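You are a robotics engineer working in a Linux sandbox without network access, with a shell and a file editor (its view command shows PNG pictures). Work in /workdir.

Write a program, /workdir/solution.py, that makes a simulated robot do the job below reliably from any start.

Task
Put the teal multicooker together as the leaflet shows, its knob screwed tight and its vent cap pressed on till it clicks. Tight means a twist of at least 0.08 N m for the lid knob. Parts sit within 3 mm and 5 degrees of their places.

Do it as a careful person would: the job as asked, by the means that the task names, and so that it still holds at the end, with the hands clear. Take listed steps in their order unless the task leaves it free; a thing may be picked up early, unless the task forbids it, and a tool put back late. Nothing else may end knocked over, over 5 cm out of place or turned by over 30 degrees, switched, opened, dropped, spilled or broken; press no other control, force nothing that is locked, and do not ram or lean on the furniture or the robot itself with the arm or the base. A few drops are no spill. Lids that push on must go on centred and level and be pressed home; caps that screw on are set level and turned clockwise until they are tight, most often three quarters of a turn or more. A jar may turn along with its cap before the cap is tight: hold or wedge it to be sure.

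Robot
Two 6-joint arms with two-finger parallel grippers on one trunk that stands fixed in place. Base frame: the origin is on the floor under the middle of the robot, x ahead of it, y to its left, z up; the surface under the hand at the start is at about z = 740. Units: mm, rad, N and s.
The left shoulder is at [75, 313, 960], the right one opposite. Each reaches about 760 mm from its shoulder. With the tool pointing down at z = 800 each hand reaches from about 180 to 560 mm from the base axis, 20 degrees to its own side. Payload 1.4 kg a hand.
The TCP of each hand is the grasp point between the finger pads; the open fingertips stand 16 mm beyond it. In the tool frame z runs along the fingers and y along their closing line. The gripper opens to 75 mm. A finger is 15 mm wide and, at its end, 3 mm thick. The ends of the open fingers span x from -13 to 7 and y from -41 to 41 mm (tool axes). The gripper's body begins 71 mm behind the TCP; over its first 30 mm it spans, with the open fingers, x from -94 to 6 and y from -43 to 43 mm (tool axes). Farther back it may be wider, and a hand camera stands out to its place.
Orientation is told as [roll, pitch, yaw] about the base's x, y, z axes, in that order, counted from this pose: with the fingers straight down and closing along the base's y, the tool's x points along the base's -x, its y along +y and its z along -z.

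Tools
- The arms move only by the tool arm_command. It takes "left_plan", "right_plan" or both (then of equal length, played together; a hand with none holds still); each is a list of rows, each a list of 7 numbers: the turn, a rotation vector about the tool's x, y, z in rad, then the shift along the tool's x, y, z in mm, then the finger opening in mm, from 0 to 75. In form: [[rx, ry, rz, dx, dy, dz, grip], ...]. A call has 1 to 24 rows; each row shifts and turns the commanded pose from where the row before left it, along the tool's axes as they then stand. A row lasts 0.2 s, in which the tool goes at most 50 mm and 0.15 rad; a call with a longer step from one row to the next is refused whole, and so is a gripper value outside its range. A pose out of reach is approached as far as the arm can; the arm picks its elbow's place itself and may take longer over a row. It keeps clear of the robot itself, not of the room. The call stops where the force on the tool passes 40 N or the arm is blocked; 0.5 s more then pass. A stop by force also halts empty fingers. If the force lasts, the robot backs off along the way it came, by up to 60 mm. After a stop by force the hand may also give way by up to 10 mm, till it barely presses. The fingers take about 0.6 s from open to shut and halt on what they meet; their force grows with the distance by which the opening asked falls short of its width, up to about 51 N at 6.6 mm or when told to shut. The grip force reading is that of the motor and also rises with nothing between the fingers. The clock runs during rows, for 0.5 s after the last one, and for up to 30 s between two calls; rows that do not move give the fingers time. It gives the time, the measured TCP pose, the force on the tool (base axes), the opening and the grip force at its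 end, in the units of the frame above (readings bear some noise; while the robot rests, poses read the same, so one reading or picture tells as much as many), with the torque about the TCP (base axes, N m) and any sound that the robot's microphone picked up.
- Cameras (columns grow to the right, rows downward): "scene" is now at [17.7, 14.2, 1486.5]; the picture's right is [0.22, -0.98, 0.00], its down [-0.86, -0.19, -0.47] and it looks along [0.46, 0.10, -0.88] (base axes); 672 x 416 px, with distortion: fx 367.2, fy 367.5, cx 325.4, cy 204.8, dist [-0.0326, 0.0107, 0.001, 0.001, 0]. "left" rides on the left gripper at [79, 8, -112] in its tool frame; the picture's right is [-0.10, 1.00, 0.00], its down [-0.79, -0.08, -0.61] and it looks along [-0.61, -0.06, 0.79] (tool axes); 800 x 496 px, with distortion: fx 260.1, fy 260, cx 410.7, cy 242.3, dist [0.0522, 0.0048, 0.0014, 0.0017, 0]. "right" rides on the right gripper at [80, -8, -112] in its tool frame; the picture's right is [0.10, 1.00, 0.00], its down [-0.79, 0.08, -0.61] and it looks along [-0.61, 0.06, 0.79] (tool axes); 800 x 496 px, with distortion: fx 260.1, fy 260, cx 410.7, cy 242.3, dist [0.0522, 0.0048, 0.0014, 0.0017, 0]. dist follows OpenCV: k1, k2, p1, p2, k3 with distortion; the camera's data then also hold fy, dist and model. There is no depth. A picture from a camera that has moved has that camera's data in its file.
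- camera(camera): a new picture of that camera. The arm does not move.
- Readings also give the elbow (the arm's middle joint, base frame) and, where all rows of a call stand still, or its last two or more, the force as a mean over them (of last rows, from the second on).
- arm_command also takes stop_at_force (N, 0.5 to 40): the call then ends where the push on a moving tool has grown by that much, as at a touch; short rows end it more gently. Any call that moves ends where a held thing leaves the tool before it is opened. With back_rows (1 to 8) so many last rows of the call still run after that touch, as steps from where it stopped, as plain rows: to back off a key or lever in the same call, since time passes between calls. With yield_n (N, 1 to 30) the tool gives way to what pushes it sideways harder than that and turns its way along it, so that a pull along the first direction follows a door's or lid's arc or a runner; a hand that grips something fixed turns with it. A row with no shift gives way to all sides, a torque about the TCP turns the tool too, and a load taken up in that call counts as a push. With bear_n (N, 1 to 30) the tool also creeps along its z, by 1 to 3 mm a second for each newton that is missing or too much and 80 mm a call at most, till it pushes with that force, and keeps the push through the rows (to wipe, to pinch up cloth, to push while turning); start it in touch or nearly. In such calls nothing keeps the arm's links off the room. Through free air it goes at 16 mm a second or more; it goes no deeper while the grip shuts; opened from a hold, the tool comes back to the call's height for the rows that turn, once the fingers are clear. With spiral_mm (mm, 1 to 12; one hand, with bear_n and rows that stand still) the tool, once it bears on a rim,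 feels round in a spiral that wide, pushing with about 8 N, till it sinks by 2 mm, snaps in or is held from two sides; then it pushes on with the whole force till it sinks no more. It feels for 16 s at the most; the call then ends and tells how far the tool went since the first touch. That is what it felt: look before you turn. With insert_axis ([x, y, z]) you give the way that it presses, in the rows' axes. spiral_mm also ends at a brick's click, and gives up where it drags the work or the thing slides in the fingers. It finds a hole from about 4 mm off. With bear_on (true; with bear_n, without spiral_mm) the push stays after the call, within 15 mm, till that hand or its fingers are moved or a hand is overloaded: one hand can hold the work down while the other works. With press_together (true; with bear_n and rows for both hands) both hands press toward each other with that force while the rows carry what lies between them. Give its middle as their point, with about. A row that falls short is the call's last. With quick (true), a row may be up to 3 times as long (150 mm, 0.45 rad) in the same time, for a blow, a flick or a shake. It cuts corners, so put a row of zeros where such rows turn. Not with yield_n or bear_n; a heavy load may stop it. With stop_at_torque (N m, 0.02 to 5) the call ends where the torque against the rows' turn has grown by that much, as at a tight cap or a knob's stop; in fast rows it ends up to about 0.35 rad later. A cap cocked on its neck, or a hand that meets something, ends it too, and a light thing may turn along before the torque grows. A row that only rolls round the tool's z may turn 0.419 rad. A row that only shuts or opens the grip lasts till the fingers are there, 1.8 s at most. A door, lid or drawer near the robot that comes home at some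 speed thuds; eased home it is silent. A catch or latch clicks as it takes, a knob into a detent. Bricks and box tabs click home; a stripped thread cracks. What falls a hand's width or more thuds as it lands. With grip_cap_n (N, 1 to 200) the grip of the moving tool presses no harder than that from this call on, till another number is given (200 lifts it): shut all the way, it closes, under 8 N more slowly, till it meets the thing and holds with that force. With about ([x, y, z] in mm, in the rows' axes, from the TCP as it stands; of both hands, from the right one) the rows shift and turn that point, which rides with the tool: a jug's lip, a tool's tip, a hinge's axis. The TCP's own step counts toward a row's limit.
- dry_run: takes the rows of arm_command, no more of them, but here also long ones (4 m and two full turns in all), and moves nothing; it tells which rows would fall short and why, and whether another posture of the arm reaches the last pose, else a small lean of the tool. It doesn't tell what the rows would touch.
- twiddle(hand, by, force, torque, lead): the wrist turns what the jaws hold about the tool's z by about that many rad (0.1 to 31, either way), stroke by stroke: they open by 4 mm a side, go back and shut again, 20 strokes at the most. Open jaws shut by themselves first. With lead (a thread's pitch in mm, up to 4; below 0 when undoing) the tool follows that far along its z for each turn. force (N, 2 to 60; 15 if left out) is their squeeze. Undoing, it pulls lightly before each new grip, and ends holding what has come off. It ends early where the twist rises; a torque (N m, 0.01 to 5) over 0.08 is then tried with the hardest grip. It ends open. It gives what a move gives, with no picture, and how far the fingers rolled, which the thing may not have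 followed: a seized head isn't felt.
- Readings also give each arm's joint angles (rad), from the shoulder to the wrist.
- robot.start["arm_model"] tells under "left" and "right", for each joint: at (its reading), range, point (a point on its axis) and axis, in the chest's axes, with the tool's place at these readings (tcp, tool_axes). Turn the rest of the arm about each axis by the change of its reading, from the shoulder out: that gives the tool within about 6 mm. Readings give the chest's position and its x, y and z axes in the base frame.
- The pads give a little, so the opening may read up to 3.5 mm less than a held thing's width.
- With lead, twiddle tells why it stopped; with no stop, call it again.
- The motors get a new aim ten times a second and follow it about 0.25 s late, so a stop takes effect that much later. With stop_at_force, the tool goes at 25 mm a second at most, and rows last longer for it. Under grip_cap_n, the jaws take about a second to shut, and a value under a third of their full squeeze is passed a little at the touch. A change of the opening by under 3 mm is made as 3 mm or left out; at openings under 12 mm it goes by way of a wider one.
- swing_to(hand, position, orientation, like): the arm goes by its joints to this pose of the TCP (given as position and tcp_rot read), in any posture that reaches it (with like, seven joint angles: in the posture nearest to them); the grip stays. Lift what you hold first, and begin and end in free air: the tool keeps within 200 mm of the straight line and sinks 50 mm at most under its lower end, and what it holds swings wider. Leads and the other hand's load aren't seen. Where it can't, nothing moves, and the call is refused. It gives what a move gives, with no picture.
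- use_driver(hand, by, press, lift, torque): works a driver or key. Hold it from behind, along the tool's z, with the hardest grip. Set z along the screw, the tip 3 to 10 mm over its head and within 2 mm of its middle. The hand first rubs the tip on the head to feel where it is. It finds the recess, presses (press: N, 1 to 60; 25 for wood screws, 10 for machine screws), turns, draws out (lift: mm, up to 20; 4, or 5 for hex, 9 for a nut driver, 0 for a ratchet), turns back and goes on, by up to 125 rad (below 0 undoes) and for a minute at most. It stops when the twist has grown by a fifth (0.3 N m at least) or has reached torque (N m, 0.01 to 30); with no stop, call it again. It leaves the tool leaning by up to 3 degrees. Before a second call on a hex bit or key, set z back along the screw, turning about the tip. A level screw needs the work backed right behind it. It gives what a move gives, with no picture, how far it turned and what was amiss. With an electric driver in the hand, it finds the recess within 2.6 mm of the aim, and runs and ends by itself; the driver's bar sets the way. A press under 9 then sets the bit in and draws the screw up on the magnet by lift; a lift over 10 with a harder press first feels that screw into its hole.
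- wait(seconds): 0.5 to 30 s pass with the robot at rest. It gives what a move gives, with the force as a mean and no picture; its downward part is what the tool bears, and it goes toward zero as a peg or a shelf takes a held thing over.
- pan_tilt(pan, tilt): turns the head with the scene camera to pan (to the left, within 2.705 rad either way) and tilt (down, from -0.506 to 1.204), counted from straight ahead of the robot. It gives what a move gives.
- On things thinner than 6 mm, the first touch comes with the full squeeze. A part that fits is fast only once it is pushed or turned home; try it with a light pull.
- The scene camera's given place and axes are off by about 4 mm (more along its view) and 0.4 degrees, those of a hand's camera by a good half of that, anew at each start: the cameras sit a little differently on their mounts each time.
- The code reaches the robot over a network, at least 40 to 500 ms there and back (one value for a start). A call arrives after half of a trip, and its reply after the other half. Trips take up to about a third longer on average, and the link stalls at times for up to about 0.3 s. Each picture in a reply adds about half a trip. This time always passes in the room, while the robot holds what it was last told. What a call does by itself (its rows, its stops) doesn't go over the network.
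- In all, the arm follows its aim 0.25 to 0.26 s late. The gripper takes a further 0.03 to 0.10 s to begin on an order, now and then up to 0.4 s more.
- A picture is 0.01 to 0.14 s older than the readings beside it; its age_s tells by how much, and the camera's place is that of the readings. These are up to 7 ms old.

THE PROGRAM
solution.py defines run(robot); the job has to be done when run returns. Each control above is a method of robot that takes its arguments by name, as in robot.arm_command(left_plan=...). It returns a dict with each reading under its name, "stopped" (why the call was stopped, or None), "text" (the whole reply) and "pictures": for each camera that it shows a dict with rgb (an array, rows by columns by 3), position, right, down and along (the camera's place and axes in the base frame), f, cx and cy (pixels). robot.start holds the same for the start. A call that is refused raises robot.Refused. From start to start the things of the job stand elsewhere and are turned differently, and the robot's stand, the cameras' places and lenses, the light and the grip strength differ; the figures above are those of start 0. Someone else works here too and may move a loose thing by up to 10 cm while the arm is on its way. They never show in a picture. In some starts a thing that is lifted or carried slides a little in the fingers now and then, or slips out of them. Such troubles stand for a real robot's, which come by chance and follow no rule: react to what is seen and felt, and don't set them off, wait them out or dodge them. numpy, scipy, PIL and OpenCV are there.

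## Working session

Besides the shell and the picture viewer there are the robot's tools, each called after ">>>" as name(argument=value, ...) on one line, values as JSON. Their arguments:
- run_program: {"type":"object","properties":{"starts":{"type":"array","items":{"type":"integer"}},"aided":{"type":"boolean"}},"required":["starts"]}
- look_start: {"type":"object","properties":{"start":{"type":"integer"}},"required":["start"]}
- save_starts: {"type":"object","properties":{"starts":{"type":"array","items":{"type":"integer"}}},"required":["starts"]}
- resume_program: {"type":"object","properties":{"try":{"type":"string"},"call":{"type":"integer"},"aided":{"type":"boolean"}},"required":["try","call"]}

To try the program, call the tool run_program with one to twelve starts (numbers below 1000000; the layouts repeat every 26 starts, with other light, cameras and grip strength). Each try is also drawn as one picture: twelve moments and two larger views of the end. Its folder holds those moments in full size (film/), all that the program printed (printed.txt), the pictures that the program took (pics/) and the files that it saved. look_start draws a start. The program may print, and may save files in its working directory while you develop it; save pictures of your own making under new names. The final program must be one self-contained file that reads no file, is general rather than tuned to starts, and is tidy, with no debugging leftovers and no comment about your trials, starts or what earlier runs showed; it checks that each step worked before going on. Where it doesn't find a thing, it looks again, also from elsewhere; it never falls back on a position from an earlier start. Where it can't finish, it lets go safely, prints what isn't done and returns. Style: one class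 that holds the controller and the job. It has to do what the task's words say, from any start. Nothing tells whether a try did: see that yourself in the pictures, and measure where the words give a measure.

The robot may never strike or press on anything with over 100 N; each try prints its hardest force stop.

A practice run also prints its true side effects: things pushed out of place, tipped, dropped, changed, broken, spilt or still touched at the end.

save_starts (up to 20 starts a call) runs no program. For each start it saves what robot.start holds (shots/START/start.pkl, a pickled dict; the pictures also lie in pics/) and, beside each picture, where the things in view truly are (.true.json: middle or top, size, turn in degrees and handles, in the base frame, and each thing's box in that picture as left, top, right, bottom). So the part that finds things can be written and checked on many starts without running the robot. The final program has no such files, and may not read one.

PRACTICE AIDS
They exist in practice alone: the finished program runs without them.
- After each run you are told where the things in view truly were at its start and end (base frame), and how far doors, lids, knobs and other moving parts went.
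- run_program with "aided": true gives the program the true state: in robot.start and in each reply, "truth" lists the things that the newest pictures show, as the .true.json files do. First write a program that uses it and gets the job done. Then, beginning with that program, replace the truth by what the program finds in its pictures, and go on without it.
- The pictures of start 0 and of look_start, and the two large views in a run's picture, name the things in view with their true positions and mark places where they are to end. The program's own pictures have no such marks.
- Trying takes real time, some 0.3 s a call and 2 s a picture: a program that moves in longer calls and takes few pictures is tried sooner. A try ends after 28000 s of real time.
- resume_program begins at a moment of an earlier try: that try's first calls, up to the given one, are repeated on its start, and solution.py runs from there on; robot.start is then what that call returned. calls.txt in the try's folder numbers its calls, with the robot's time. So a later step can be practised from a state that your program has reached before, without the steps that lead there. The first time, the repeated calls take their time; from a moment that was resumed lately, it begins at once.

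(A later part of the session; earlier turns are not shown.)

```bash
cd /workdir; cat src/b_see.py
```

```text
Setback = RuntimeError


class Assembler:
    """The controller and the job."""

    def __init__(self, robot):
        self.robot = robot
        self.random = np.random.default_rng(0)
        self.bounds = None
        self.gains = {}
        self.heard = ""
        self.searched = False
        self.arms = {hand: self.make_arm(hand, robot.start) for hand in HANDS}
        self.parts = {name: self.make_part(name, 54 + 6 * i + np.arange(6)) for i, name in enumerate(SHAPES)}
        self.start_filter()

    def make_part(self, name, rows):
        """pose is None while the part is lost or merged into the lid; aimed tells whether its turn is sure."""
        return SimpleNamespace(
            name=name, rows=rows, shape=SHAPES[name], grips=GRIPS[name], period=PERIODS.get(name, 0.0), pose=None,
            holder=None, aimed=False, seated=False, merged=False, proud=0.0, play=1.9,
            failures=np.zeros(len(self.TILTS)))

    # ------------------------------------------------------------ the arms

    def make_arm(self, hand, start):
        """The arm's dimensions from its model: a turning base, three joints in one plane and a wrist."""
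        model, joints = start["arm_model"][hand], [0, 1, 3, 4, 5, 6]
        at, limits, points, axes = (np.array(model[key], float)[joints] for key in ("at", "range", "point", "axis"))
        points = points + start["chest position"]
        tool = frame(np.add(model["tcp"], start["chest position"]),
                     Rotation.from_matrix(np.transpose(model["tool_axes"])).as_matrix())
        heading = np.arctan2(-axes[1, 0], axes[1, 1])
        plane = upright(points[0], heading)
        flat = carry(invert(plane), points)
        along = (points[5] - points[4]) @ axes[4]
        wrist = points[4] + along * axes[4]
        links = np.diff(np.vstack([flat[1:4], carry(invert(plane), [wrist])]), axis=0)
        arm = SimpleNamespace(
            hand=hand, rows=24 * HANDS.index(hand) + np.arange(24), base=points[0], shoulder=flat[1] * [1, 0, 1],
            lengths=norm(links), wrist=carry(invert(tool), [wrist])[0], signs=np.ones(6), zeros=np.zeros(6),
            limits=limits, held=None, opening=40.0, bias=np.zeros(6), push=0.0)
        arm.signs[[0, 4, 5]] = np.sign([axes[0, 2], axes[4] @ plane[:3, 0], axes[5] @ tool[:3, 2]])
        arm.zeros = at - self.joints_for(arm, tool)
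        self.take_readings(arm, start)
        arm.aim = arm.joints
        arm.mount = invert(arm.read) @ self.given_pose(start["pictures"][hand])
        return arm

    @staticmethod
    def links_at(arm, joints):
        """The frames at base, shoulder, elbow, forearm's end, wrist and TCP."""
        angles = (joints - arm.zeros) * arm.signs
        steps = [arm.base, arm.shoulder, *np.outer(arm.lengths, UP)]
        poses = [np.eye(4)]
        for k, axis in enumerate((2, 1, 1, 1, 0)):
            poses.append(poses[-1] @ frame(steps[k], turn(np.multiply.outer(angles[..., k], np.eye(3)[axis]))))
        poses.append(poses[-1] @ upright((0, 0, 0), angles[..., 5]) @ frame(-arm.wrist))
        return np.stack(poses[1:], axis=-3)

    @staticmethod
    def joints_for(arm, tool):
        """The joint angles that put the TCP at a pose; NaN where it is out of reach."""
        wrist = carry(tool, [arm.wrist])[..., 0, :] - arm.base
        heading = np.arctan2(wrist[..., 1], wrist[..., 0])
        axes = turn(np.multiply.outer(-heading, UP)) @ tool[..., :3, :3]
        pitch = np.arctan2(axes[..., 0, 2], axes[..., 2, 2]) % (2 * np.pi)
        lean = -np.arcsin(np.clip(axes[..., 1, 2], -1, 1))
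        roll = np.arctan2(axes[..., 1, 0], axes[..., 1, 1])
        upper, fore, last = arm.lengths
        out = np.hypot(wrist[..., 0], wrist[..., 1]) - arm.shoulder[0] - last * np.sin(pitch)
        high = wrist[..., 2] - arm.shoulder[2] - last * np.cos(pitch)
        with np.errstate(invalid="ignore"):
            elbow = np.arccos((out ** 2 + high ** 2 - upper ** 2 - fore ** 2) / (2 * upper * fore))
        shoulder = np.arctan2(out, high) - np.arctan2(fore * np.sin(elbow), upper + fore * np.cos(elbow))
        return np.stack([heading, shoulder, elbow, pitch - shoulder - elbow, lean, roll], -1) * arm.signs + arm.zeros

    def take_readings(self, arm, reply):
        axes = Rotation.from_euler("xyz", reply[arm.hand + "_tcp_rot"]).as_matrix() @ FINGERS_DOWN
        self.set_read_pose(arm, frame(reply[arm.hand + "_position"], axes))
        arm.gap = reply[arm.hand + "_finger_gap"]

    def set_read_pose(self, arm, pose):
        joints = self.joints_for(arm, pose)
        if np.isfinite(joints).all():
            arm.joints = joints
        arm.read = pose

    # ---------------------------------------------------------- the filter
    # Rows of an arm: joint offsets, base error, camera mount error, and a wobble of the hand that is
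    # forgotten as the arm moves. Then the scene camera's error, and the error of each part's pose.

    WOBBLE = np.array([0.6, 0.6, 0.6, 0.003, 0.003, 0.003])
    ARM_ERRORS = np.r_[0.007, 0.008, 0.008, 0.05, 0.035, 0.05, 15, 15, 6, 0.005, 0.005, 0.005,
                       2.5, 2.5, 3.0, 0.004, 0.004, 0.004, WOBBLE]

    def start_filter(self):
        self.errors = np.zeros(54)
        self.cover = np.diag(np.r_[self.ARM_ERRORS, self.ARM_ERRORS, 4, 4, 7, 0.007, 0.007, 0.007,
                                   np.zeros(6 * len(self.parts))] ** 2)
        for arm in self.arms.values():
            arm.seen_at = arm.joints
            slope = self.slope_of(lambda: self.tool(arm), arm.rows)
            self.update(slope, np.diag([1 / 6.0 ** 2] * 3 + [0] * 3), np.zeros(6), np.zeros((6, 6)))

    def true_links(self, arm, joints):
        error = self.errors[arm.rows]
        links = self.base_error(arm) @ self.links_at(arm, joints + error[:6])
        links[..., 5, :, :] = links[..., 5, :, :] @ twist(error[18:])
        return links

    def base_error(self, arm):
        return frame(arm.base) @ twist(self.errors[arm.rows[6:12]]) @ frame(-arm.base)

    def tool(self, arm):
        """Where the TCP truly is."""
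        return self.true_links(arm, arm.joints)[5]

    def joints_to_reach(self, arm, tool):
        """The joint readings at which the TCP truly is at this pose."""
        error = self.errors[arm.rows]
        return self.joints_for(arm, invert(self.base_error(arm)) @ tool @ invert(twist(error[18:]))) - error[:6]

    def place_of(self, part):
        return self.tool(part.holder) @ part.pose if part.holder else part.pose

    def eye_of(self, view):
        if view.arm is None:
            return view.given @ twist(self.errors[48:54])
        return self.tool(view.arm) @ view.arm.mount @ twist(self.errors[view.arm.rows[12:18]])

    def slope_of(self, pose_now, rows):
        """How a pose changes, in its own axes, with these rows of the errors."""
        slope, back = np.zeros((6, len(self.cover))), invert(pose_now())
        for row in rows:
            self.errors[row] += 1e-4
            slope[:, row] = twist_of(back @ pose_now()) / 1e-4
            self.errors[row] -= 1e-4
        return slope

    def update(self, slope, information, pull, noise):
        shared = self.cover @ slope.T
        gain = shared @ np.linalg.inv(np.eye(6) + information @ (slope @ shared + noise))
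        change = gain @ pull
        self.cover -= gain @ information @ shared.T
        self.cover = (self.cover + self.cover.T) / 2
        self.errors += change[:54]
        for part in self.known_parts():
            part.pose = part.pose @ twist(change[part.rows])

    def known_parts(self):
        return [part for part in self.parts.values() if part.pose is not None]

    def load_of(self, part):
        """The part and all that is seated on it."""
        load = {part.name: part}
        for other in self.known_parts():
            if other.seated and not other.holder and SEATS[other.name].under in load:
                load[other.name] = other
        return list(load.values())

    def allow(self, part, spread):
        """Allows that the part, with all that is on it, has made a move of this covariance."""
        moves = np.zeros((len(self.cover), 6))
        for other in self.load_of(part):
            moves[other.rows] = adjoint(invert(other.pose) @ part.pose)
            moves[other.rows[5]] *= bool(other.period)
        self.cover += moves @ spread @ moves.T

    def loosen(self, part, shift, tilt=0.0, yaw=0.0, rise=0.0):
        self.allow(part, np.diag([shift, shift, rise, tilt, tilt, yaw * bool(part.period)]) ** 2)

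    def rest(self, part):
        """Takes it as given that the part lies level on its seat."""
        seat = SEATS[part.name]
        under = self.parts[seat.under]
        relative = invert(under.pose) @ part.pose
        wanted = upright(seat.place + part.proud * UP, yaw_of(relative))
        slope = np.zeros((6, len(self.cover)))
        slope[:, part.rows], slope[:, under.rows] = np.eye(6), -adjoint(invert(relative))
        information = np.diag([1 / 3, 1 / 3, 1 / (0.25 + seat.proud / 4), 1 / 0.003, 1 / 0.003, 0]) ** 2
        self.update(slope, information, information @ twist_of(invert(relative) @ wanted), np.zeros((6, 6)))

    def put(self, part, pose, shift, holder=None, **doubt):
        """Starts the part's estimate anew; a held part's pose is told in the tool's frame."""
        part.pose, part.holder = pose, holder
        self.cover[part.rows, :] = self.cover[:, part.rows] = 0
        self.loosen(part, shift, **doubt)

    def hand_over(self, part, holder):
        """Tells the part's pose from now on in this arm's tool frame, or with None in the base frame."""
        arm, old = holder or part.holder, part.pose

        def pose_now():
            return (invert(self.tool(arm)) if holder else self.tool(arm)) @ old

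        change = np.eye(len(self.cover))
        change[part.rows] += self.slope_of(pose_now, arm.rows)
        self.cover = change @ self.cover @ change.T
        part.pose, part.holder, arm.held = pose_now(), holder, holder and part

    # -------------------------------------------------------- the pictures

    @staticmethod
    def given_pose(picture):
        axes = np.array([picture[key] for key in ("right", "down", "along")], float).T
        return frame(picture["position"], Rotation.from_matrix(axes).as_matrix())

    @staticmethod
    def pixels(view, points):
        """Pixels of points in the camera's frame; far off the picture for those that it cannot see."""
        depth = np.maximum(points[..., 2], 1e-3)
        x, y = points[..., 0] / depth, points[..., 1] / depth
        k1, k2, p1, p2 = view.dist[:4]
        square = np.minimum(x * x + y * y, 4.0)
        scale = 1 + k1 * square + k2 * square ** 2
        bent = np.stack([x * scale + 2 * p1 * x * y + p2 * (square + 2 * x * x),
                         y * scale + 2 * p2 * x * y + p1 * (square + 2 * y * y)], -1)
        return np.where(square[..., None] < 4, bent * view.focal + view.centre, -1000.0)

    @staticmethod
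    def sample(image, pixels):
        flat = pixels.reshape(len(pixels), -1, 2).astype(np.float32)
        return cv2.remap(image, flat, None, cv2.INTER_LINEAR).reshape(pixels.shape[:-1] + image.shape[2:])

    def make_view(self, camera, picture):
        view = SimpleNamespace(
            camera=camera, arm=self.arms.get(camera), given=self.given_pose(picture), dist=picture["dist"],
            focal=np.array([picture["f"], picture["fy"]]), centre=np.array([picture["cx"], picture["cy"]]))
        if view.arm:
            self.set_read_pose(view.arm, view.given @ invert(view.arm.mount))
            self.forget_wobble(view.arm)
        rgb = picture["rgb"].astype(np.float32)
        view.open = self.open_pixels(view, rgb.shape[:2])
        view.rgb = rgb * self.white_balance(view, rgb)
        view.slopes = []
        for blur in (0.7, 2.0):
            smooth = cv2.GaussianBlur(self.opponents(view.rgb), (0, 0), blur)
            view.slopes.append([cv2.Sobel(smooth, -1, *way, scale=(0.5 + 0.7 * blur) / 8) for way in ((1, 0), (0, 1))])
        return view

    @staticmethod
    def opponents(rgb):
        """Brightness, yellow against blue, and green against red."""
        mix = np.array([[1 / 3, 0.75, -1.1], [1 / 3, 0.75, 1.1], [1 / 3, -1.5, 0]], np.float32)
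        return rgb.astype(np.float32) @ mix

    @staticmethod
    def warmth(rgb):
        return (rgb[..., 0] - rgb[..., 2]) / (rgb[..., 0] + rgb[..., 2] + 30)

    def forget_wobble(self, arm):
        kept = 0.97 * np.exp(-np.abs(arm.joints - arm.seen_at).sum() / 0.5)
        rows, arm.seen_at = arm.rows[18:], arm.joints
        self.errors[rows] *= kept
        self.cover[rows, :] *= kept
        self.cover[:, rows] *= kept
        self.cover[rows, rows] += (1 - kept ** 2) * self.WOBBLE ** 2

    def open_pixels(self, view, size):
        """1 where the picture isn't covered by an arm; the camera's own fingers are left to the ray casts."""
        grid = np.stack(np.meshgrid(np.arange(1.5, size[1], 4), np.arange(1.5, size[0], 4)), -1)
        flat = cv2.undistortPoints(((grid - view.centre) / view.focal).reshape(-1, 1, 2), np.eye(3), np.array(view.dist))
        rays = np.c_[flat[:, 0], np.ones(len(flat))]
        rays = rays @ self.eye_of(view)[:3, :3].T / norm(rays)[:, None]
        eye, hidden = self.eye_of(view)[:3, 3], np.zeros(len(rays), bool)
        for arm in self.arms.values():
            if arm is view.arm:
                tool = self.tool(arm)
                hidden |= np.isfinite(first_hit(RAIL, carry(invert(tool), [eye])[0], rays @ tool[:3, :3])[0])
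            else:
                balls, radii = self.balls_of(arm, arm.joints, arm.gap)
                hidden |= (rays @ (balls - eye).T > np.sqrt(np.abs(norm(balls - eye) ** 2 - (radii + 10) ** 2))).any(1)
        mask = 1 - hidden.reshape(grid.shape[:2]).astype(np.float32)
        mask[[0, -1]] = mask[:, [0, -1]] = 0
        return cv2.resize(mask, size[::-1])

    def white_balance(self, view, rgb):
        """Gains that give the bare table its usual colour."""
        x0, y0, y1 = (self.bounds.front, self.bounds.right, self.bounds.left) if self.bounds else (320, -400, 450)
        spots = np.array(list(itertools.product(np.arange(x0 + 15, x0 + 380, 15), np.arange(y0 + 15, y1, 15), [TABLE_Z])))
        eye = self.eye_of(view)
        pixels = self.pixels(view, carry(invert(eye), spots))
        bare = (self.sample(view.open, pixels) > 0.9) & (self.cast(view, spots - eye[:3, 3])[1] == WOOD)
        colours = self.sample(rgb, pixels)[bare]
        warmth = self.warmth(colours)
        if len(colours) > 40 and np.percentile(warmth, 75) > 0.11:
            wood = colours[np.abs(warmth - np.percentile(warmth, 75)) < 0.035]
            self.gains[view.camera] = COLOURS[WOOD] / np.maximum(np.median(wood, 0), 20)
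        return self.gains.get(view.camera, np.ones(3)).astype(np.float32)

    def cast(self, view, rays, bodies=None):
        """Depth and colour of what the camera should see along rays given in the base frame."""
        eye, rays = self.eye_of(view)[:3, 3], rays / norm(rays)[:, None]
< truncated lines 298-325 >
...ies = [(other.shape, pose if other is part else self.place_of(other)) for other in self.known_parts()]
        if part.pose is None:
            bodies.append((part.shape, pose))
        fan = np.vstack([rays + step * across for step in (-1.8, -0.3, 0.3, 1.8)])
        depth, colour = (a.reshape(4, -1) for a in self.cast(view, fan, bodies))
        behind = depth[1:3] - norm(rays)
        keep = (behind.max(0) > -1.2) & (behind.min(0) < 0.6 + 2 * scale) & (colour != ROBOT).all(0)
        keep &= (colour[0] == colour[1]) & (colour[2] == colour[3])
        keep &= (behind.min(0) > -8) | (behind.max(0) > 1e3)
        keep &= (colour[1] != colour[2]) | (behind.max(0) > 4 + 4 * scale)
        return self.expect(points[keep], directions[keep], colour[1, keep], colour[2, keep])

    def expect(self, points, directions, before, after):
        """Dark or strongly coloured stuff gives an edge a known sign; elsewhere brightness may go either way."""
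        sides = np.array([before, after])
        dark = np.isin(sides, (BLACK, SHADE, ROBOT)).any(0) & (before != after)
        vivid = np.isin(sides, (TEAL, RED)).any(0) & (before != after)
        wooden = (sides == WOOD).any(0)
        change = self.opponents(COLOURS[after] - COLOURS[before])
        change[:, 0] *= np.where(dark, 1, 0.2)
        change *= ((dark | vivid | wooden) / np.maximum(norm(change), 1e-6))[:, None]
        return SimpleNamespace(points=points, directions=directions, change=change,
                               either=np.where(dark | vivid, 0, np.where(wooden, 0.4, 0.7)),
                               trust=np.where(dark | vivid | wooden, 1.0, np.where(before == after, 0.4, 0.7)))

    def projected(self, view, edges, relative):
        """The edges' pixels, their normals, and how the pixels move with a twist of the part."""
        pixels = self.pixels(view, carry(relative, edges.points))
        moves = [np.eye(3)[k] for k in range(3)] + [np.cross(np.eye(3)[k], edges.points) for k in range(3)]
        slope = np.stack([(self.pixels(view, carry(relative, edges.points + 1e-4 * move)) - pixels) / 1e-4
                          for move in moves], -1)
        along = np.einsum("nij,nj->ni", slope[..., :3], edges.directions)
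        return pixels, along[:, ::-1] * [1, -1] / np.maximum(norm(along), 1e-9)[:, None], slope

    def evidence(self, view, edges, pixels, normals, level=0):
        """How strongly the picture shows each edge at its row of pixels."""
        right, down = (self.sample(image, pixels) for image in view.slopes[level])
        nx, ny = normals.T[:, :, None, None]
        across, along = right * nx + down * ny, right * ny - down * nx
        change, either = edges.change[:, None], edges.either[:, None]
        signed = (across * change).sum(-1) - 0.5 * np.abs((along * change).sum(-1))
        return np.maximum(signed, either * np.maximum(np.abs(across[..., 0]) - 0.5 * np.abs(along[..., 0]), 0))

    def nearest_edges(self, view, edges, pixels, normals, window):
        """The distance along its normal to each edge in the picture, and how sure that is."""
        steps = np.arange(-window - 1, window + 1.01, 0.5)
        profile = self.evidence(view, edges, pixels[:, None] + steps[:, None] * normals[:, None], normals)
        inner = profile[:, 2:-2]
        peaks = (inner >= profile[:, 1:-3]) & (inner > profile[:, 3:-1])
        merit = peaks * inner / (inner + 6) * np.exp(-0.5 * (steps[2:-2] / (0.6 * window)) ** 2)
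        best, each = merit.argmax(1) + 2, np.arange(len(pixels))
        low, top, high = (profile[each, best + k] for k in (-2, 0, 2))
        offset = steps[best] + np.clip(0.5 * (low - high) / np.minimum(low - 2 * top + high, -1e-6), -0.5, 0.5)
        return offset, (merit.max(1) > 0) * top ** 2 / (top ** 2 + 2.5 ** 2)

    def rough_fit(self, view, edges, relative, cover):
        """Searches the likely twists of the part for the one that lays its edges best on the picture."""
        pixels, normals, slope = self.projected(view, edges, relative)
        values, vectors = np.linalg.eigh(cover)
        root = vectors * np.sqrt(np.maximum(values, 0))
        spread = np.sqrt(np.square(np.einsum("ni,nij->nj", normals, slope) @ root).sum(1).mean())
        if spread < 1.0:
            return np.zeros(6)
        some = self.random.permutation(len(pixels))[:110]
        edges = SimpleNamespace(**{key: value[some] for key, value in vars(edges).items()})
        draws = 1.3 * self.random.standard_normal((int(np.clip(60 * spread ** 2, 300, 5000)), 6))
        for level, width in ((1, 3.0), (1, 1.5), (0, 0.8), (0, 0)):
            tried = pixels[some, None] + np.einsum("nij,kj->nki", slope[some] @ root, draws)
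            strength = self.evidence(view, edges, tried, normals[some], level)
            merit = edges.trust @ (strength / (strength + 4)) / edges.trust.sum() - 0.004 * np.square(draws).sum(1)
            best = draws[np.argsort(-merit)[:8]]
            draws = np.vstack([best, np.repeat(best, 40, 0) + self.random.standard_normal((320, 6)) * min(width / spread, 0.7)])
        return root @ best[0]

    def fine_fit(self, view, edges, relative, cover, change, windows):
        """Pulls the edges onto those of the picture: the twist, what the picture tells, and the share found."""
        for window in windows:
            pixels, normals, slope = self.projected(view, edges, relative @ twist(change))
            offset, sure = self.nearest_edges(view, edges, pixels, normals, window)
            slope = np.einsum("ni,nij->nj", normals, slope)
            wanted, miss = offset + slope @ change, offset
            for _ in range(3):
                weight = edges.trust * sure / (1 + (miss / (0.3 * window)) ** 2) ** 2 / 0.8 ** 2
                information, pull = slope.T @ (slope * weight[:, None]), slope.T @ (weight * wanted)
                change = cover @ np.linalg.solve(np.eye(6) + information @ cover, pull)
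                miss = wanted - slope @ change
        found = (edges.trust * sure * (np.abs(miss) < 1.1)).sum()
        return SimpleNamespace(change=change, information=information, pull=pull, share=found / edges.trust.sum(),
                               support=found - 0.5 * edges.trust.sum())

    FOUND = 0.55
    MODEL_NOISE = np.diag([0.3, 0.3, 0.3, 0.003, 0.003, 0.004]) ** 2

    def model_noise(self, view, part, pose):
        """How far a fit may be off however well the edges agree: more from afar, and in a small part's distance."""
        sight = carry(invert(pose), [self.eye_of(view)[:3, 3]])[0] - part.shape.middle
        distance = np.r_[sight, 0, 0, 0] * 0.25 / part.shape.size
        return self.MODEL_NOISE * max(1.0, norm(sight) / 180) ** 2 + np.outer(distance, distance)

    def slope_in_view(self, view, part):
        """How the part's pose as the camera sees it changes with the filter's rows."""
        rows = view.arm.rows if view.arm else np.arange(48, 54)
        if part.holder is view.arm and view.arm:
            rows = rows[12:18]
        elif part.holder:
            rows = np.r_[rows, part.holder.rows]
        slope = self.slope_of(lambda: invert(self.eye_of(view)) @ self.place_of(part), rows)
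        slope[:, part.rows] = np.eye(6)
        return slope

    def fit(self, view, part, pose, cover):
        """Fits the part's edges near a pose; None where too little of it is in sight."""
        relative, edges = invert(self.eye_of(view)) @ pose, self.edges_of(view, part, pose)
        if edges.trust.sum() < 10:
            return None
        fit = SimpleNamespace(change=self.rough_fit(view, edges, relative, cover))
        wide = norm(relative[:3, 3]) < 4 * part.shape.size and np.trace(cover[:3, :3]) > 50
        for windows in ((8, 6, 4.5), (3.5, 2.5), (2, 2))[0 if wide else 1:]:
            edges = self.edges_of(view, part, pose @ twist(fit.change))
            if edges.trust.sum() < 10:
                return None
            fit = self.fine_fit(view, edges, relative, cover, fit.change, windows)
        fit.pose = pose @ twist(fit.change)
        if fit.change @ np.linalg.solve(cover, fit.change) > 45:
            fit.share = min(fit.share, 0.4)
        return fit

    def cover_in_view(self, view, part):
        slope = self.slope_in_view(view, part)
        return slope, slope @ self.cover @ slope.T + self.model_noise(view, part, self.place_of(part))

    def best_fit(self, view, part, cover, tries):
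        """The best of a few fits near the part's estimate."""
        best = self.fit(view, part, self.place_of(part), cover)
        for _ in range(tries - 1):
            if best and best.share < 0.72:
                other = self.fit(view, part, self.place_of(part), cover)
                best = other if other and other.share > best.share else best
        return best

    def measure(self, view, part, wanted=False):
        """Fits the part near its estimate and keeps a good fit; a wanted part may also have made a sudden move.

        Returns the share of its edges that were found, or None if it is out of sight.
        """
        slope, cover = self.cover_in_view(view, part)
        fit = self.best_fit(view, part, cover, 3 if wanted else 1)
        if wanted and fit and fit.share < 0.75:
            jump = 15 ** 2 * self.slack_of(part)
            far = self.best_fit(view, part, cover + jump, 2)
            if far and far.share > max(0.62, fit.share + 0.12):
                self.allow(part, jump)
                fit = far
        if fit and fit.share >= (self.FOUND if wanted else 0.65):
            self.update(slope, fit.information, fit.pull, self.model_noise(view, part, fit.pose))
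        return fit and fit.share

    def measure_yaw(self, view, part):
        """Scores every turn that the part may have, and keeps the one that the picture clearly bears out."""
        scores, yaws = self.vent_scores(view, part) if part.name == "lid" else self.outline_scores(view, part)
        yaw = wrap(yaws[scores.argmax()], part.period)
        if scores.max() > scores[np.abs(wrap(yaws - yaw, part.period)) > 25 * DEG].max(initial=0) + 1:
            self.turn_estimate(part, yaw)
            self.loosen(part, 0.5, yaw=(2 if part.shape is SHAPES["lid"] else 8) * DEG)
            view.shares[part.name] = self.measure(view, part, wanted=True)
            part.aimed = (view.shares[part.name] or 0) >= self.FOUND

    def turn_estimate(self, part, yaw):
        axes = np.kron(np.eye(2), turn(yaw * UP))
        part.pose = part.pose @ upright((0, 0, 0), yaw)
        self.cover[part.rows, :] = axes.T @ self.cover[part.rows, :]
        self.cover[:, part.rows] = self.cover[:, part.rows] @ axes

    def vent_scores(self, view, lid):
        """For each turn of the lid, how well the vent's red cap or dark mouth shows where it would be."""
        yaws, around = np.arange(360) * DEG, np.arange(8) * 45 * DEG
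        eye, places = self.eye_of(view), self.place_of(lid) @ upright((0, 0, 0), yaws)
        capped = self.parts["cap"].merged
        top, radii = (35.0, (4.0, 8.0)) if capped else (VENT_TOP, (1.2, 3.5))
        spots = [(VENT_X + out + r * np.cos(angle), r * np.sin(angle), top)
                 for out in (-1.6, -0.8, 0, 0.8, 1.6) for r in radii for angle in around]
        rgb = self.sample(view.rgb, self.pixels(view, carry(invert(eye) @ places, spots))).reshape(360, -1, 2, 8, 3)
        if capped:
            redness = (rgb[..., 0] - rgb[..., 1]) / (rgb[..., 0] + rgb[..., 1] + 30)
            return 3 * np.clip((redness - 0.15) / 0.15, 0, 1).mean((1, 2, 3)), yaws
        mouth, lip = np.moveaxis(rgb.mean(-1), 2, 0)
        contrast = np.sort((lip - mouth) / (lip + mouth + 20), -1)[..., :2].mean(-1).max(1)
        rays = carry(places, [(VENT_X, 0, VENT_TOP)])[:, 0] - eye[:3, 3]
        return contrast / 0.07 * (self.cast(view, rays)[0] > norm(rays) - 6), yaws

    def outline_scores(self, view, part):
        """For each turn of the part, how many of its edges the picture shows."""
        self.loosen(part, 2.0)
        cover = self.cover_in_view(view, part)[1]
        cover[5, :] = cover[:, 5] = 0
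        cover[5, 5] = (8 * DEG) ** 2
        pose, found = self.place_of(part), [(0.0, 0.0)]
        for yaw in np.arange(0, part.period - 1e-6, (180 if part.name == "cooker" else 15) * DEG):
            axes = np.kron(np.eye(2), turn(yaw * UP))
            fit = self.fit(view, part, pose @ upright((0, 0, 0), yaw), axes.T @ cover @ axes)
            if fit:
                found.append((fit.support / 2.5, yaw + fit.change[5]))
        return np.array(found).T

    def measure_fingers(self, view):
        """Finds how the hand camera sits on the hand from the edges of the fingers."""
        arm = view.arm
        lines = np.array([(np.array(line) + [0, arm.gap / 2, 0]) * [1, side, 1] for side in (-1, 1) for line in FINGER_EDGES])
        ways = np.repeat(lines[:, 1] - lines[:, 0], 12, 0)
        points = np.repeat(lines[:, 0], 12, 0) + np.tile(np.linspace(0, 1, 12), 4)[:, None] * ways
        finger_first = np.repeat([False, True, True, False], 12)
        edges = self.expect(points, ways / norm(ways)[:, None], *np.where([finger_first, ~finger_first], ROBOT, STEEL))
        relative = invert(self.eye_of(view)) @ self.tool(arm)
        slope = self.slope_of(lambda: invert(self.eye_of(view)) @ self.tool(arm), arm.rows[12:18])
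        cover = slope @ self.cover @ slope.T
        change = self.rough_fit(view, edges, relative, cover)
        fit = self.fine_fit(view, edges, relative, cover, change, (3, 2, 2))
        if fit.share > 0.75:
            self.update(slope, fit.information, fit.pull, 2 * self.MODEL_NOISE)
        return fit.share

    def slack_of(self, part):
        """The spread of the small moves that the part makes unnoticed: in the hand it sinks and swings."""
        if not part.holder:
            shift = 0.1 if part.seated else 0.35
            return np.diag([shift, shift, 0, 0, 0, 0.004 * bool(part.period)]) ** 2
        tool = invert(part.pose)
        pads, angle = carry(tool, [PAD])[0], 0.3 * DEG * (part.shape.size / 70) ** 2
        moves = [np.r_[np.cross(pads, axis), axis] * angle for axis in tool[:3, :3].T]
        moves = np.vstack([moves, np.diag([0.08, 0.08, 0.35, 0, 0, 0])]) * [1, 1, 1, 1, 1, bool(part.period)]
        return moves.T @ moves

    def measure_all(self, view, wanted=()):
        """Measures the parts in sight, the large and near ones first."""
        eye = self.eye_of(view)[:3, 3]
        sizes = {p.name: p.shape.size / norm(self.place_of(p)[:3, 3] - eye) for p in self.known_parts()}
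        shares = {}
        for name in sorted(sizes, key=sizes.get, reverse=True):
            part = self.parts[name]
            if name in wanted or not part.holder and (not view.arm or sizes[name] > 0.04):
                self.allow(part, self.slack_of(part) * (1 if part.holder or part.seated else 0.2))
                shares[name] = self.measure(view, part, name in wanted)
        return shares
```

```bash
cd /workdir; cat src/c_find.py
```

```text
    # ------------------------------------------------------- finding parts

    CELL = 2.5
    PLAN = np.stack(np.meshgrid(np.arange(100, 1000, CELL), np.arange(-800, 850, CELL), [TABLE_Z], indexing="ij"),
                    -1)[:, :, 0]

    def plan_view(self, view):
        """The picture laid on the table's plane: for each colour, from -1 (not it) to 1 (it), 0 where hidden."""
        pixels = self.pixels(view, carry(invert(self.eye_of(view)), self.PLAN))
        rgb = self.sample(cv2.GaussianBlur(view.rgb, (0, 0), 0.6), pixels)
        light, warm = rgb.mean(-1), self.warmth(rgb)
        teal = (rgb[..., 1] - rgb[..., 0]) / (rgb[..., 1] + rgb[..., 0] + 30)

        def above(value, level, width):
            return np.clip((value - level) / width, -1, 1)

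        plain = np.minimum(above(-warm, -0.185, 0.04), above(-teal, -0.08, 0.04))
        maps = {WOOD: np.minimum.reduce([above(warm, 0.185, 0.04), above(teal, -0.25, 0.05), above(light, 60, 20)]),
                TEAL: above(teal, 0.06, 0.06), RED: above(-teal, 0.25, 0.1),
                BLACK: np.minimum(above(-light, -85, 25), above(-np.abs(teal), -0.2, 0.05)),
                WHITE: np.minimum(plain, above(light, 85, 25)), STEEL: np.minimum(plain, above(light, 85, 25)),
                GREY: np.minimum.reduce([plain, above(light, 40, 15), above(-light, -140, 30)]),
                SHADE: np.minimum(plain, above(-light, -160, 30))}
        seen = self.sample(view.open, pixels)
        return {colour: (value * seen).astype(np.float32) for colour, value in maps.items()}

    def find_table(self, maps):
        """The table's front and side edges, where the wood ends."""
        xs, ys = self.PLAN[:, 0, 0], self.PLAN[0, :, 1]

        def steps(profile):
            return np.convolve(profile, np.r_[np.ones(8), 0, -np.ones(8)], "same")

        wood = np.maximum(maps[WOOD], 0)
        front = xs[np.where((xs > 170) & (xs < 420), steps(wood[:, np.abs(ys - 50) < 400].mean(1)), -np.inf).argmax()]
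        across = steps(wood[(xs > front) & (xs < front + 400)].mean(0))
        width = np.subtract.outer(ys, ys)
        pairs = np.where(np.abs(width - TABLE_WIDTH) < 25, -np.subtract.outer(across, across), -np.inf)
        left, right = ys[list(np.unravel_index(pairs.argmax(), pairs.shape))]
        return SimpleNamespace(front=front, right=right, left=left)

    def clear_known(self, view, maps):
        """The maps without what the known parts cover, and without the background around the table."""
        seen = self.cast(view, self.PLAN.reshape(-1, 3) - self.eye_of(view)[:3, 3])[1].reshape(self.PLAN.shape[:2])
        free = cv2.erode((seen == WOOD).astype(np.float32), np.ones((3, 3)))
        x, y, table = self.PLAN[..., 0], self.PLAN[..., 1], self.bounds
        top = (x > table.front) & (x < table.front + 430) & (y > table.right) & (y < table.left)
        return {colour: np.where(top, value, 0 if colour == WOOD else np.minimum(value, 0.3)) * free
                for colour, value in maps.items()}

    def match(self, view, maps, shape, pose, reach):
        """Slides the part's outline over the maps around a pose. Returns the best score, up to 1, and its pose."""
        eye, origin = self.eye_of(view)[:3, 3], self.PLAN[0, 0, :2]
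        corners = carry(pose, shape.corners)
        if corners[:, 2].max() > eye[2] - 40:
            return -1.0, pose
        shadow = eye[:2] + (corners[:, :2] - eye[:2]) * ((eye[2] - TABLE_Z) / (eye[2] - corners[:, 2:]))
        steps, size = int(reach / self.CELL), np.array(self.PLAN.shape[:2])
        low = np.clip(((shadow.min(0) - origin) / self.CELL).astype(int) - 5, steps, size - steps)
        high = np.clip(((shadow.max(0) - origin) / self.CELL).astype(int) + 7, steps, size - steps)
        if (high - low).min() < 8:
            return -1.0, pose
        patch = self.PLAN[low[0]:high[0], low[1]:high[1]]
        rays = (patch.reshape(-1, 3) - eye) @ pose[:3, :3]
        depth, colour = first_hit(shape, carry(invert(pose), [eye])[0], rays / norm(rays)[:, None])
        body, colour = np.isfinite(depth).reshape(patch.shape[:2]), colour.reshape(patch.shape[:2])
        if not body.any():
            return -1.0, pose
        rim = (cv2.dilate(body.astype(np.uint8), np.ones((9, 9))) > 0) & ~body
        paints = np.unique(colour[body])
        weights = {paint: body & (colour == paint) for paint in paints}
        total = sum(np.sqrt(weight.sum()) for weight in weights.values())
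        weights = {paint: 0.7 * weight / np.sqrt(weight.sum()) / total for paint, weight in weights.items()}
        weights[WOOD] = 0.3 * rim / max(rim.sum(), 1)
        window = np.s_[low[0] - steps:high[0] + steps, low[1] - steps:high[1] + steps]
        scores = sum(cv2.matchTemplate(maps[paint][window], weight.astype(np.float32), cv2.TM_CCORR)
                     for paint, weight in weights.items())
        scale = self.CELL * (eye[2] - corners[:, 2].mean()) / (eye[2] - TABLE_Z)
        moves = (np.stack(np.indices(scores.shape), -1) - steps) * scale
        x, y, table = pose[0, 3] + moves[..., 0], pose[1, 3] + moves[..., 1], self.bounds
        scores[(x < table.front) | (x > table.front + 450) | (y < table.right) | (y > table.left)] = -1
        best = np.unravel_index(scores.argmax(), scores.shape)
        return float(scores[best]), shifted(pose, (*moves[best], 0))

    def search(self, view, maps, part):
        """The poses on the table where the part may stand, the best first."""
        table, step = self.bounds, 130 if view.arm is None else 70
        cells = itertools.product(np.arange(table.front + step / 2, table.front + 460, step),
                                  np.arange(table.right + step / 2, table.left + step / 2, step), [TABLE_Z])
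        rough_yaws = (0, 90 * DEG) if part.name == "paddle" else (0,)
        rough = sorted((self.match(view, maps, part.shape, upright(cell, yaw), 0.65 * step)
                        for cell in cells for yaw in rough_yaws), key=lambda found: -found[0])
        places = []
        for score, pose in rough:
            if score > max(0.05, rough[0][0] - 0.3) and all(norm(pose[:3, 3] - p) > 25 for p in places):
                places.append(pose[:3, 3])
        yaws = np.arange(0, part.period, 15 * DEG) if part.period and part.name != "lid" else [0.0]
        found = [max((self.match(view, maps, part.shape, upright(place, yaw), 15) for yaw in yaws),
                     key=lambda found: found[0]) for place in places[:3]]
        return sorted(found, key=lambda found: -found[0])

    def find_parts(self, view):
        """Looks for the parts whose places aren't known: the large ones first, and of those the surest."""
        maps = self.plan_view(view)
        if self.bounds is None:
            self.bounds = self.find_table(maps)
        for names in (("cooker", "pot", "basket", "lid", "rack"), ("cap", "knob", "cup", "paddle")):
            missing = [part for part in self.missing() if part.name in names]
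            free = self.clear_known(view, maps) if missing else None
            found = []
            for part in missing:
                cover = np.diag([5, 5, 0, 0, 0, 8 * DEG * bool(part.period)]) ** 2 + self.MODEL_NOISE
                for score, pose in self.search(view, free, part):
                    fit = score > 0.3 and self.fit(view, part, pose, cover)
                    if fit and fit.share > 0.55 and score + fit.share > 1.05:
                        found.append((score + fit.share, part, fit))
            for _, part, fit in sorted(found, key=lambda entry: -entry[0]):
                if part.pose is None and not self.overlaps(part, fit.pose):
                    self.adopt(view, part, fit)

    def overlaps(self, part, pose):
        """Whether the part could not stand there because of a part that is known."""
        def girth(shape):
            return np.abs(shape.corners[shape.corners[:, 2] < 25, 1]).max()

        return any(norm(other.pose[:2, 3] - pose[:2, 3]) < girth(part.shape) + girth(other.shape) - 8
                   for other in self.known_parts() if not other.holder and other is not part)

    def adopt(self, view, part, fit):
        """Takes a fit of a part that stands on the table as its new estimate."""
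        self.put(part, upright((*fit.pose[:2, 3], TABLE_Z), yaw_of(fit.pose)), 30.0, yaw=10 * DEG * (part.name != "lid"))
        part.aimed = not part.period
        self.update(self.slope_in_view(view, part), fit.information, fit.pull - fit.information @ fit.change,
                    self.model_noise(view, part, fit.pose))
```

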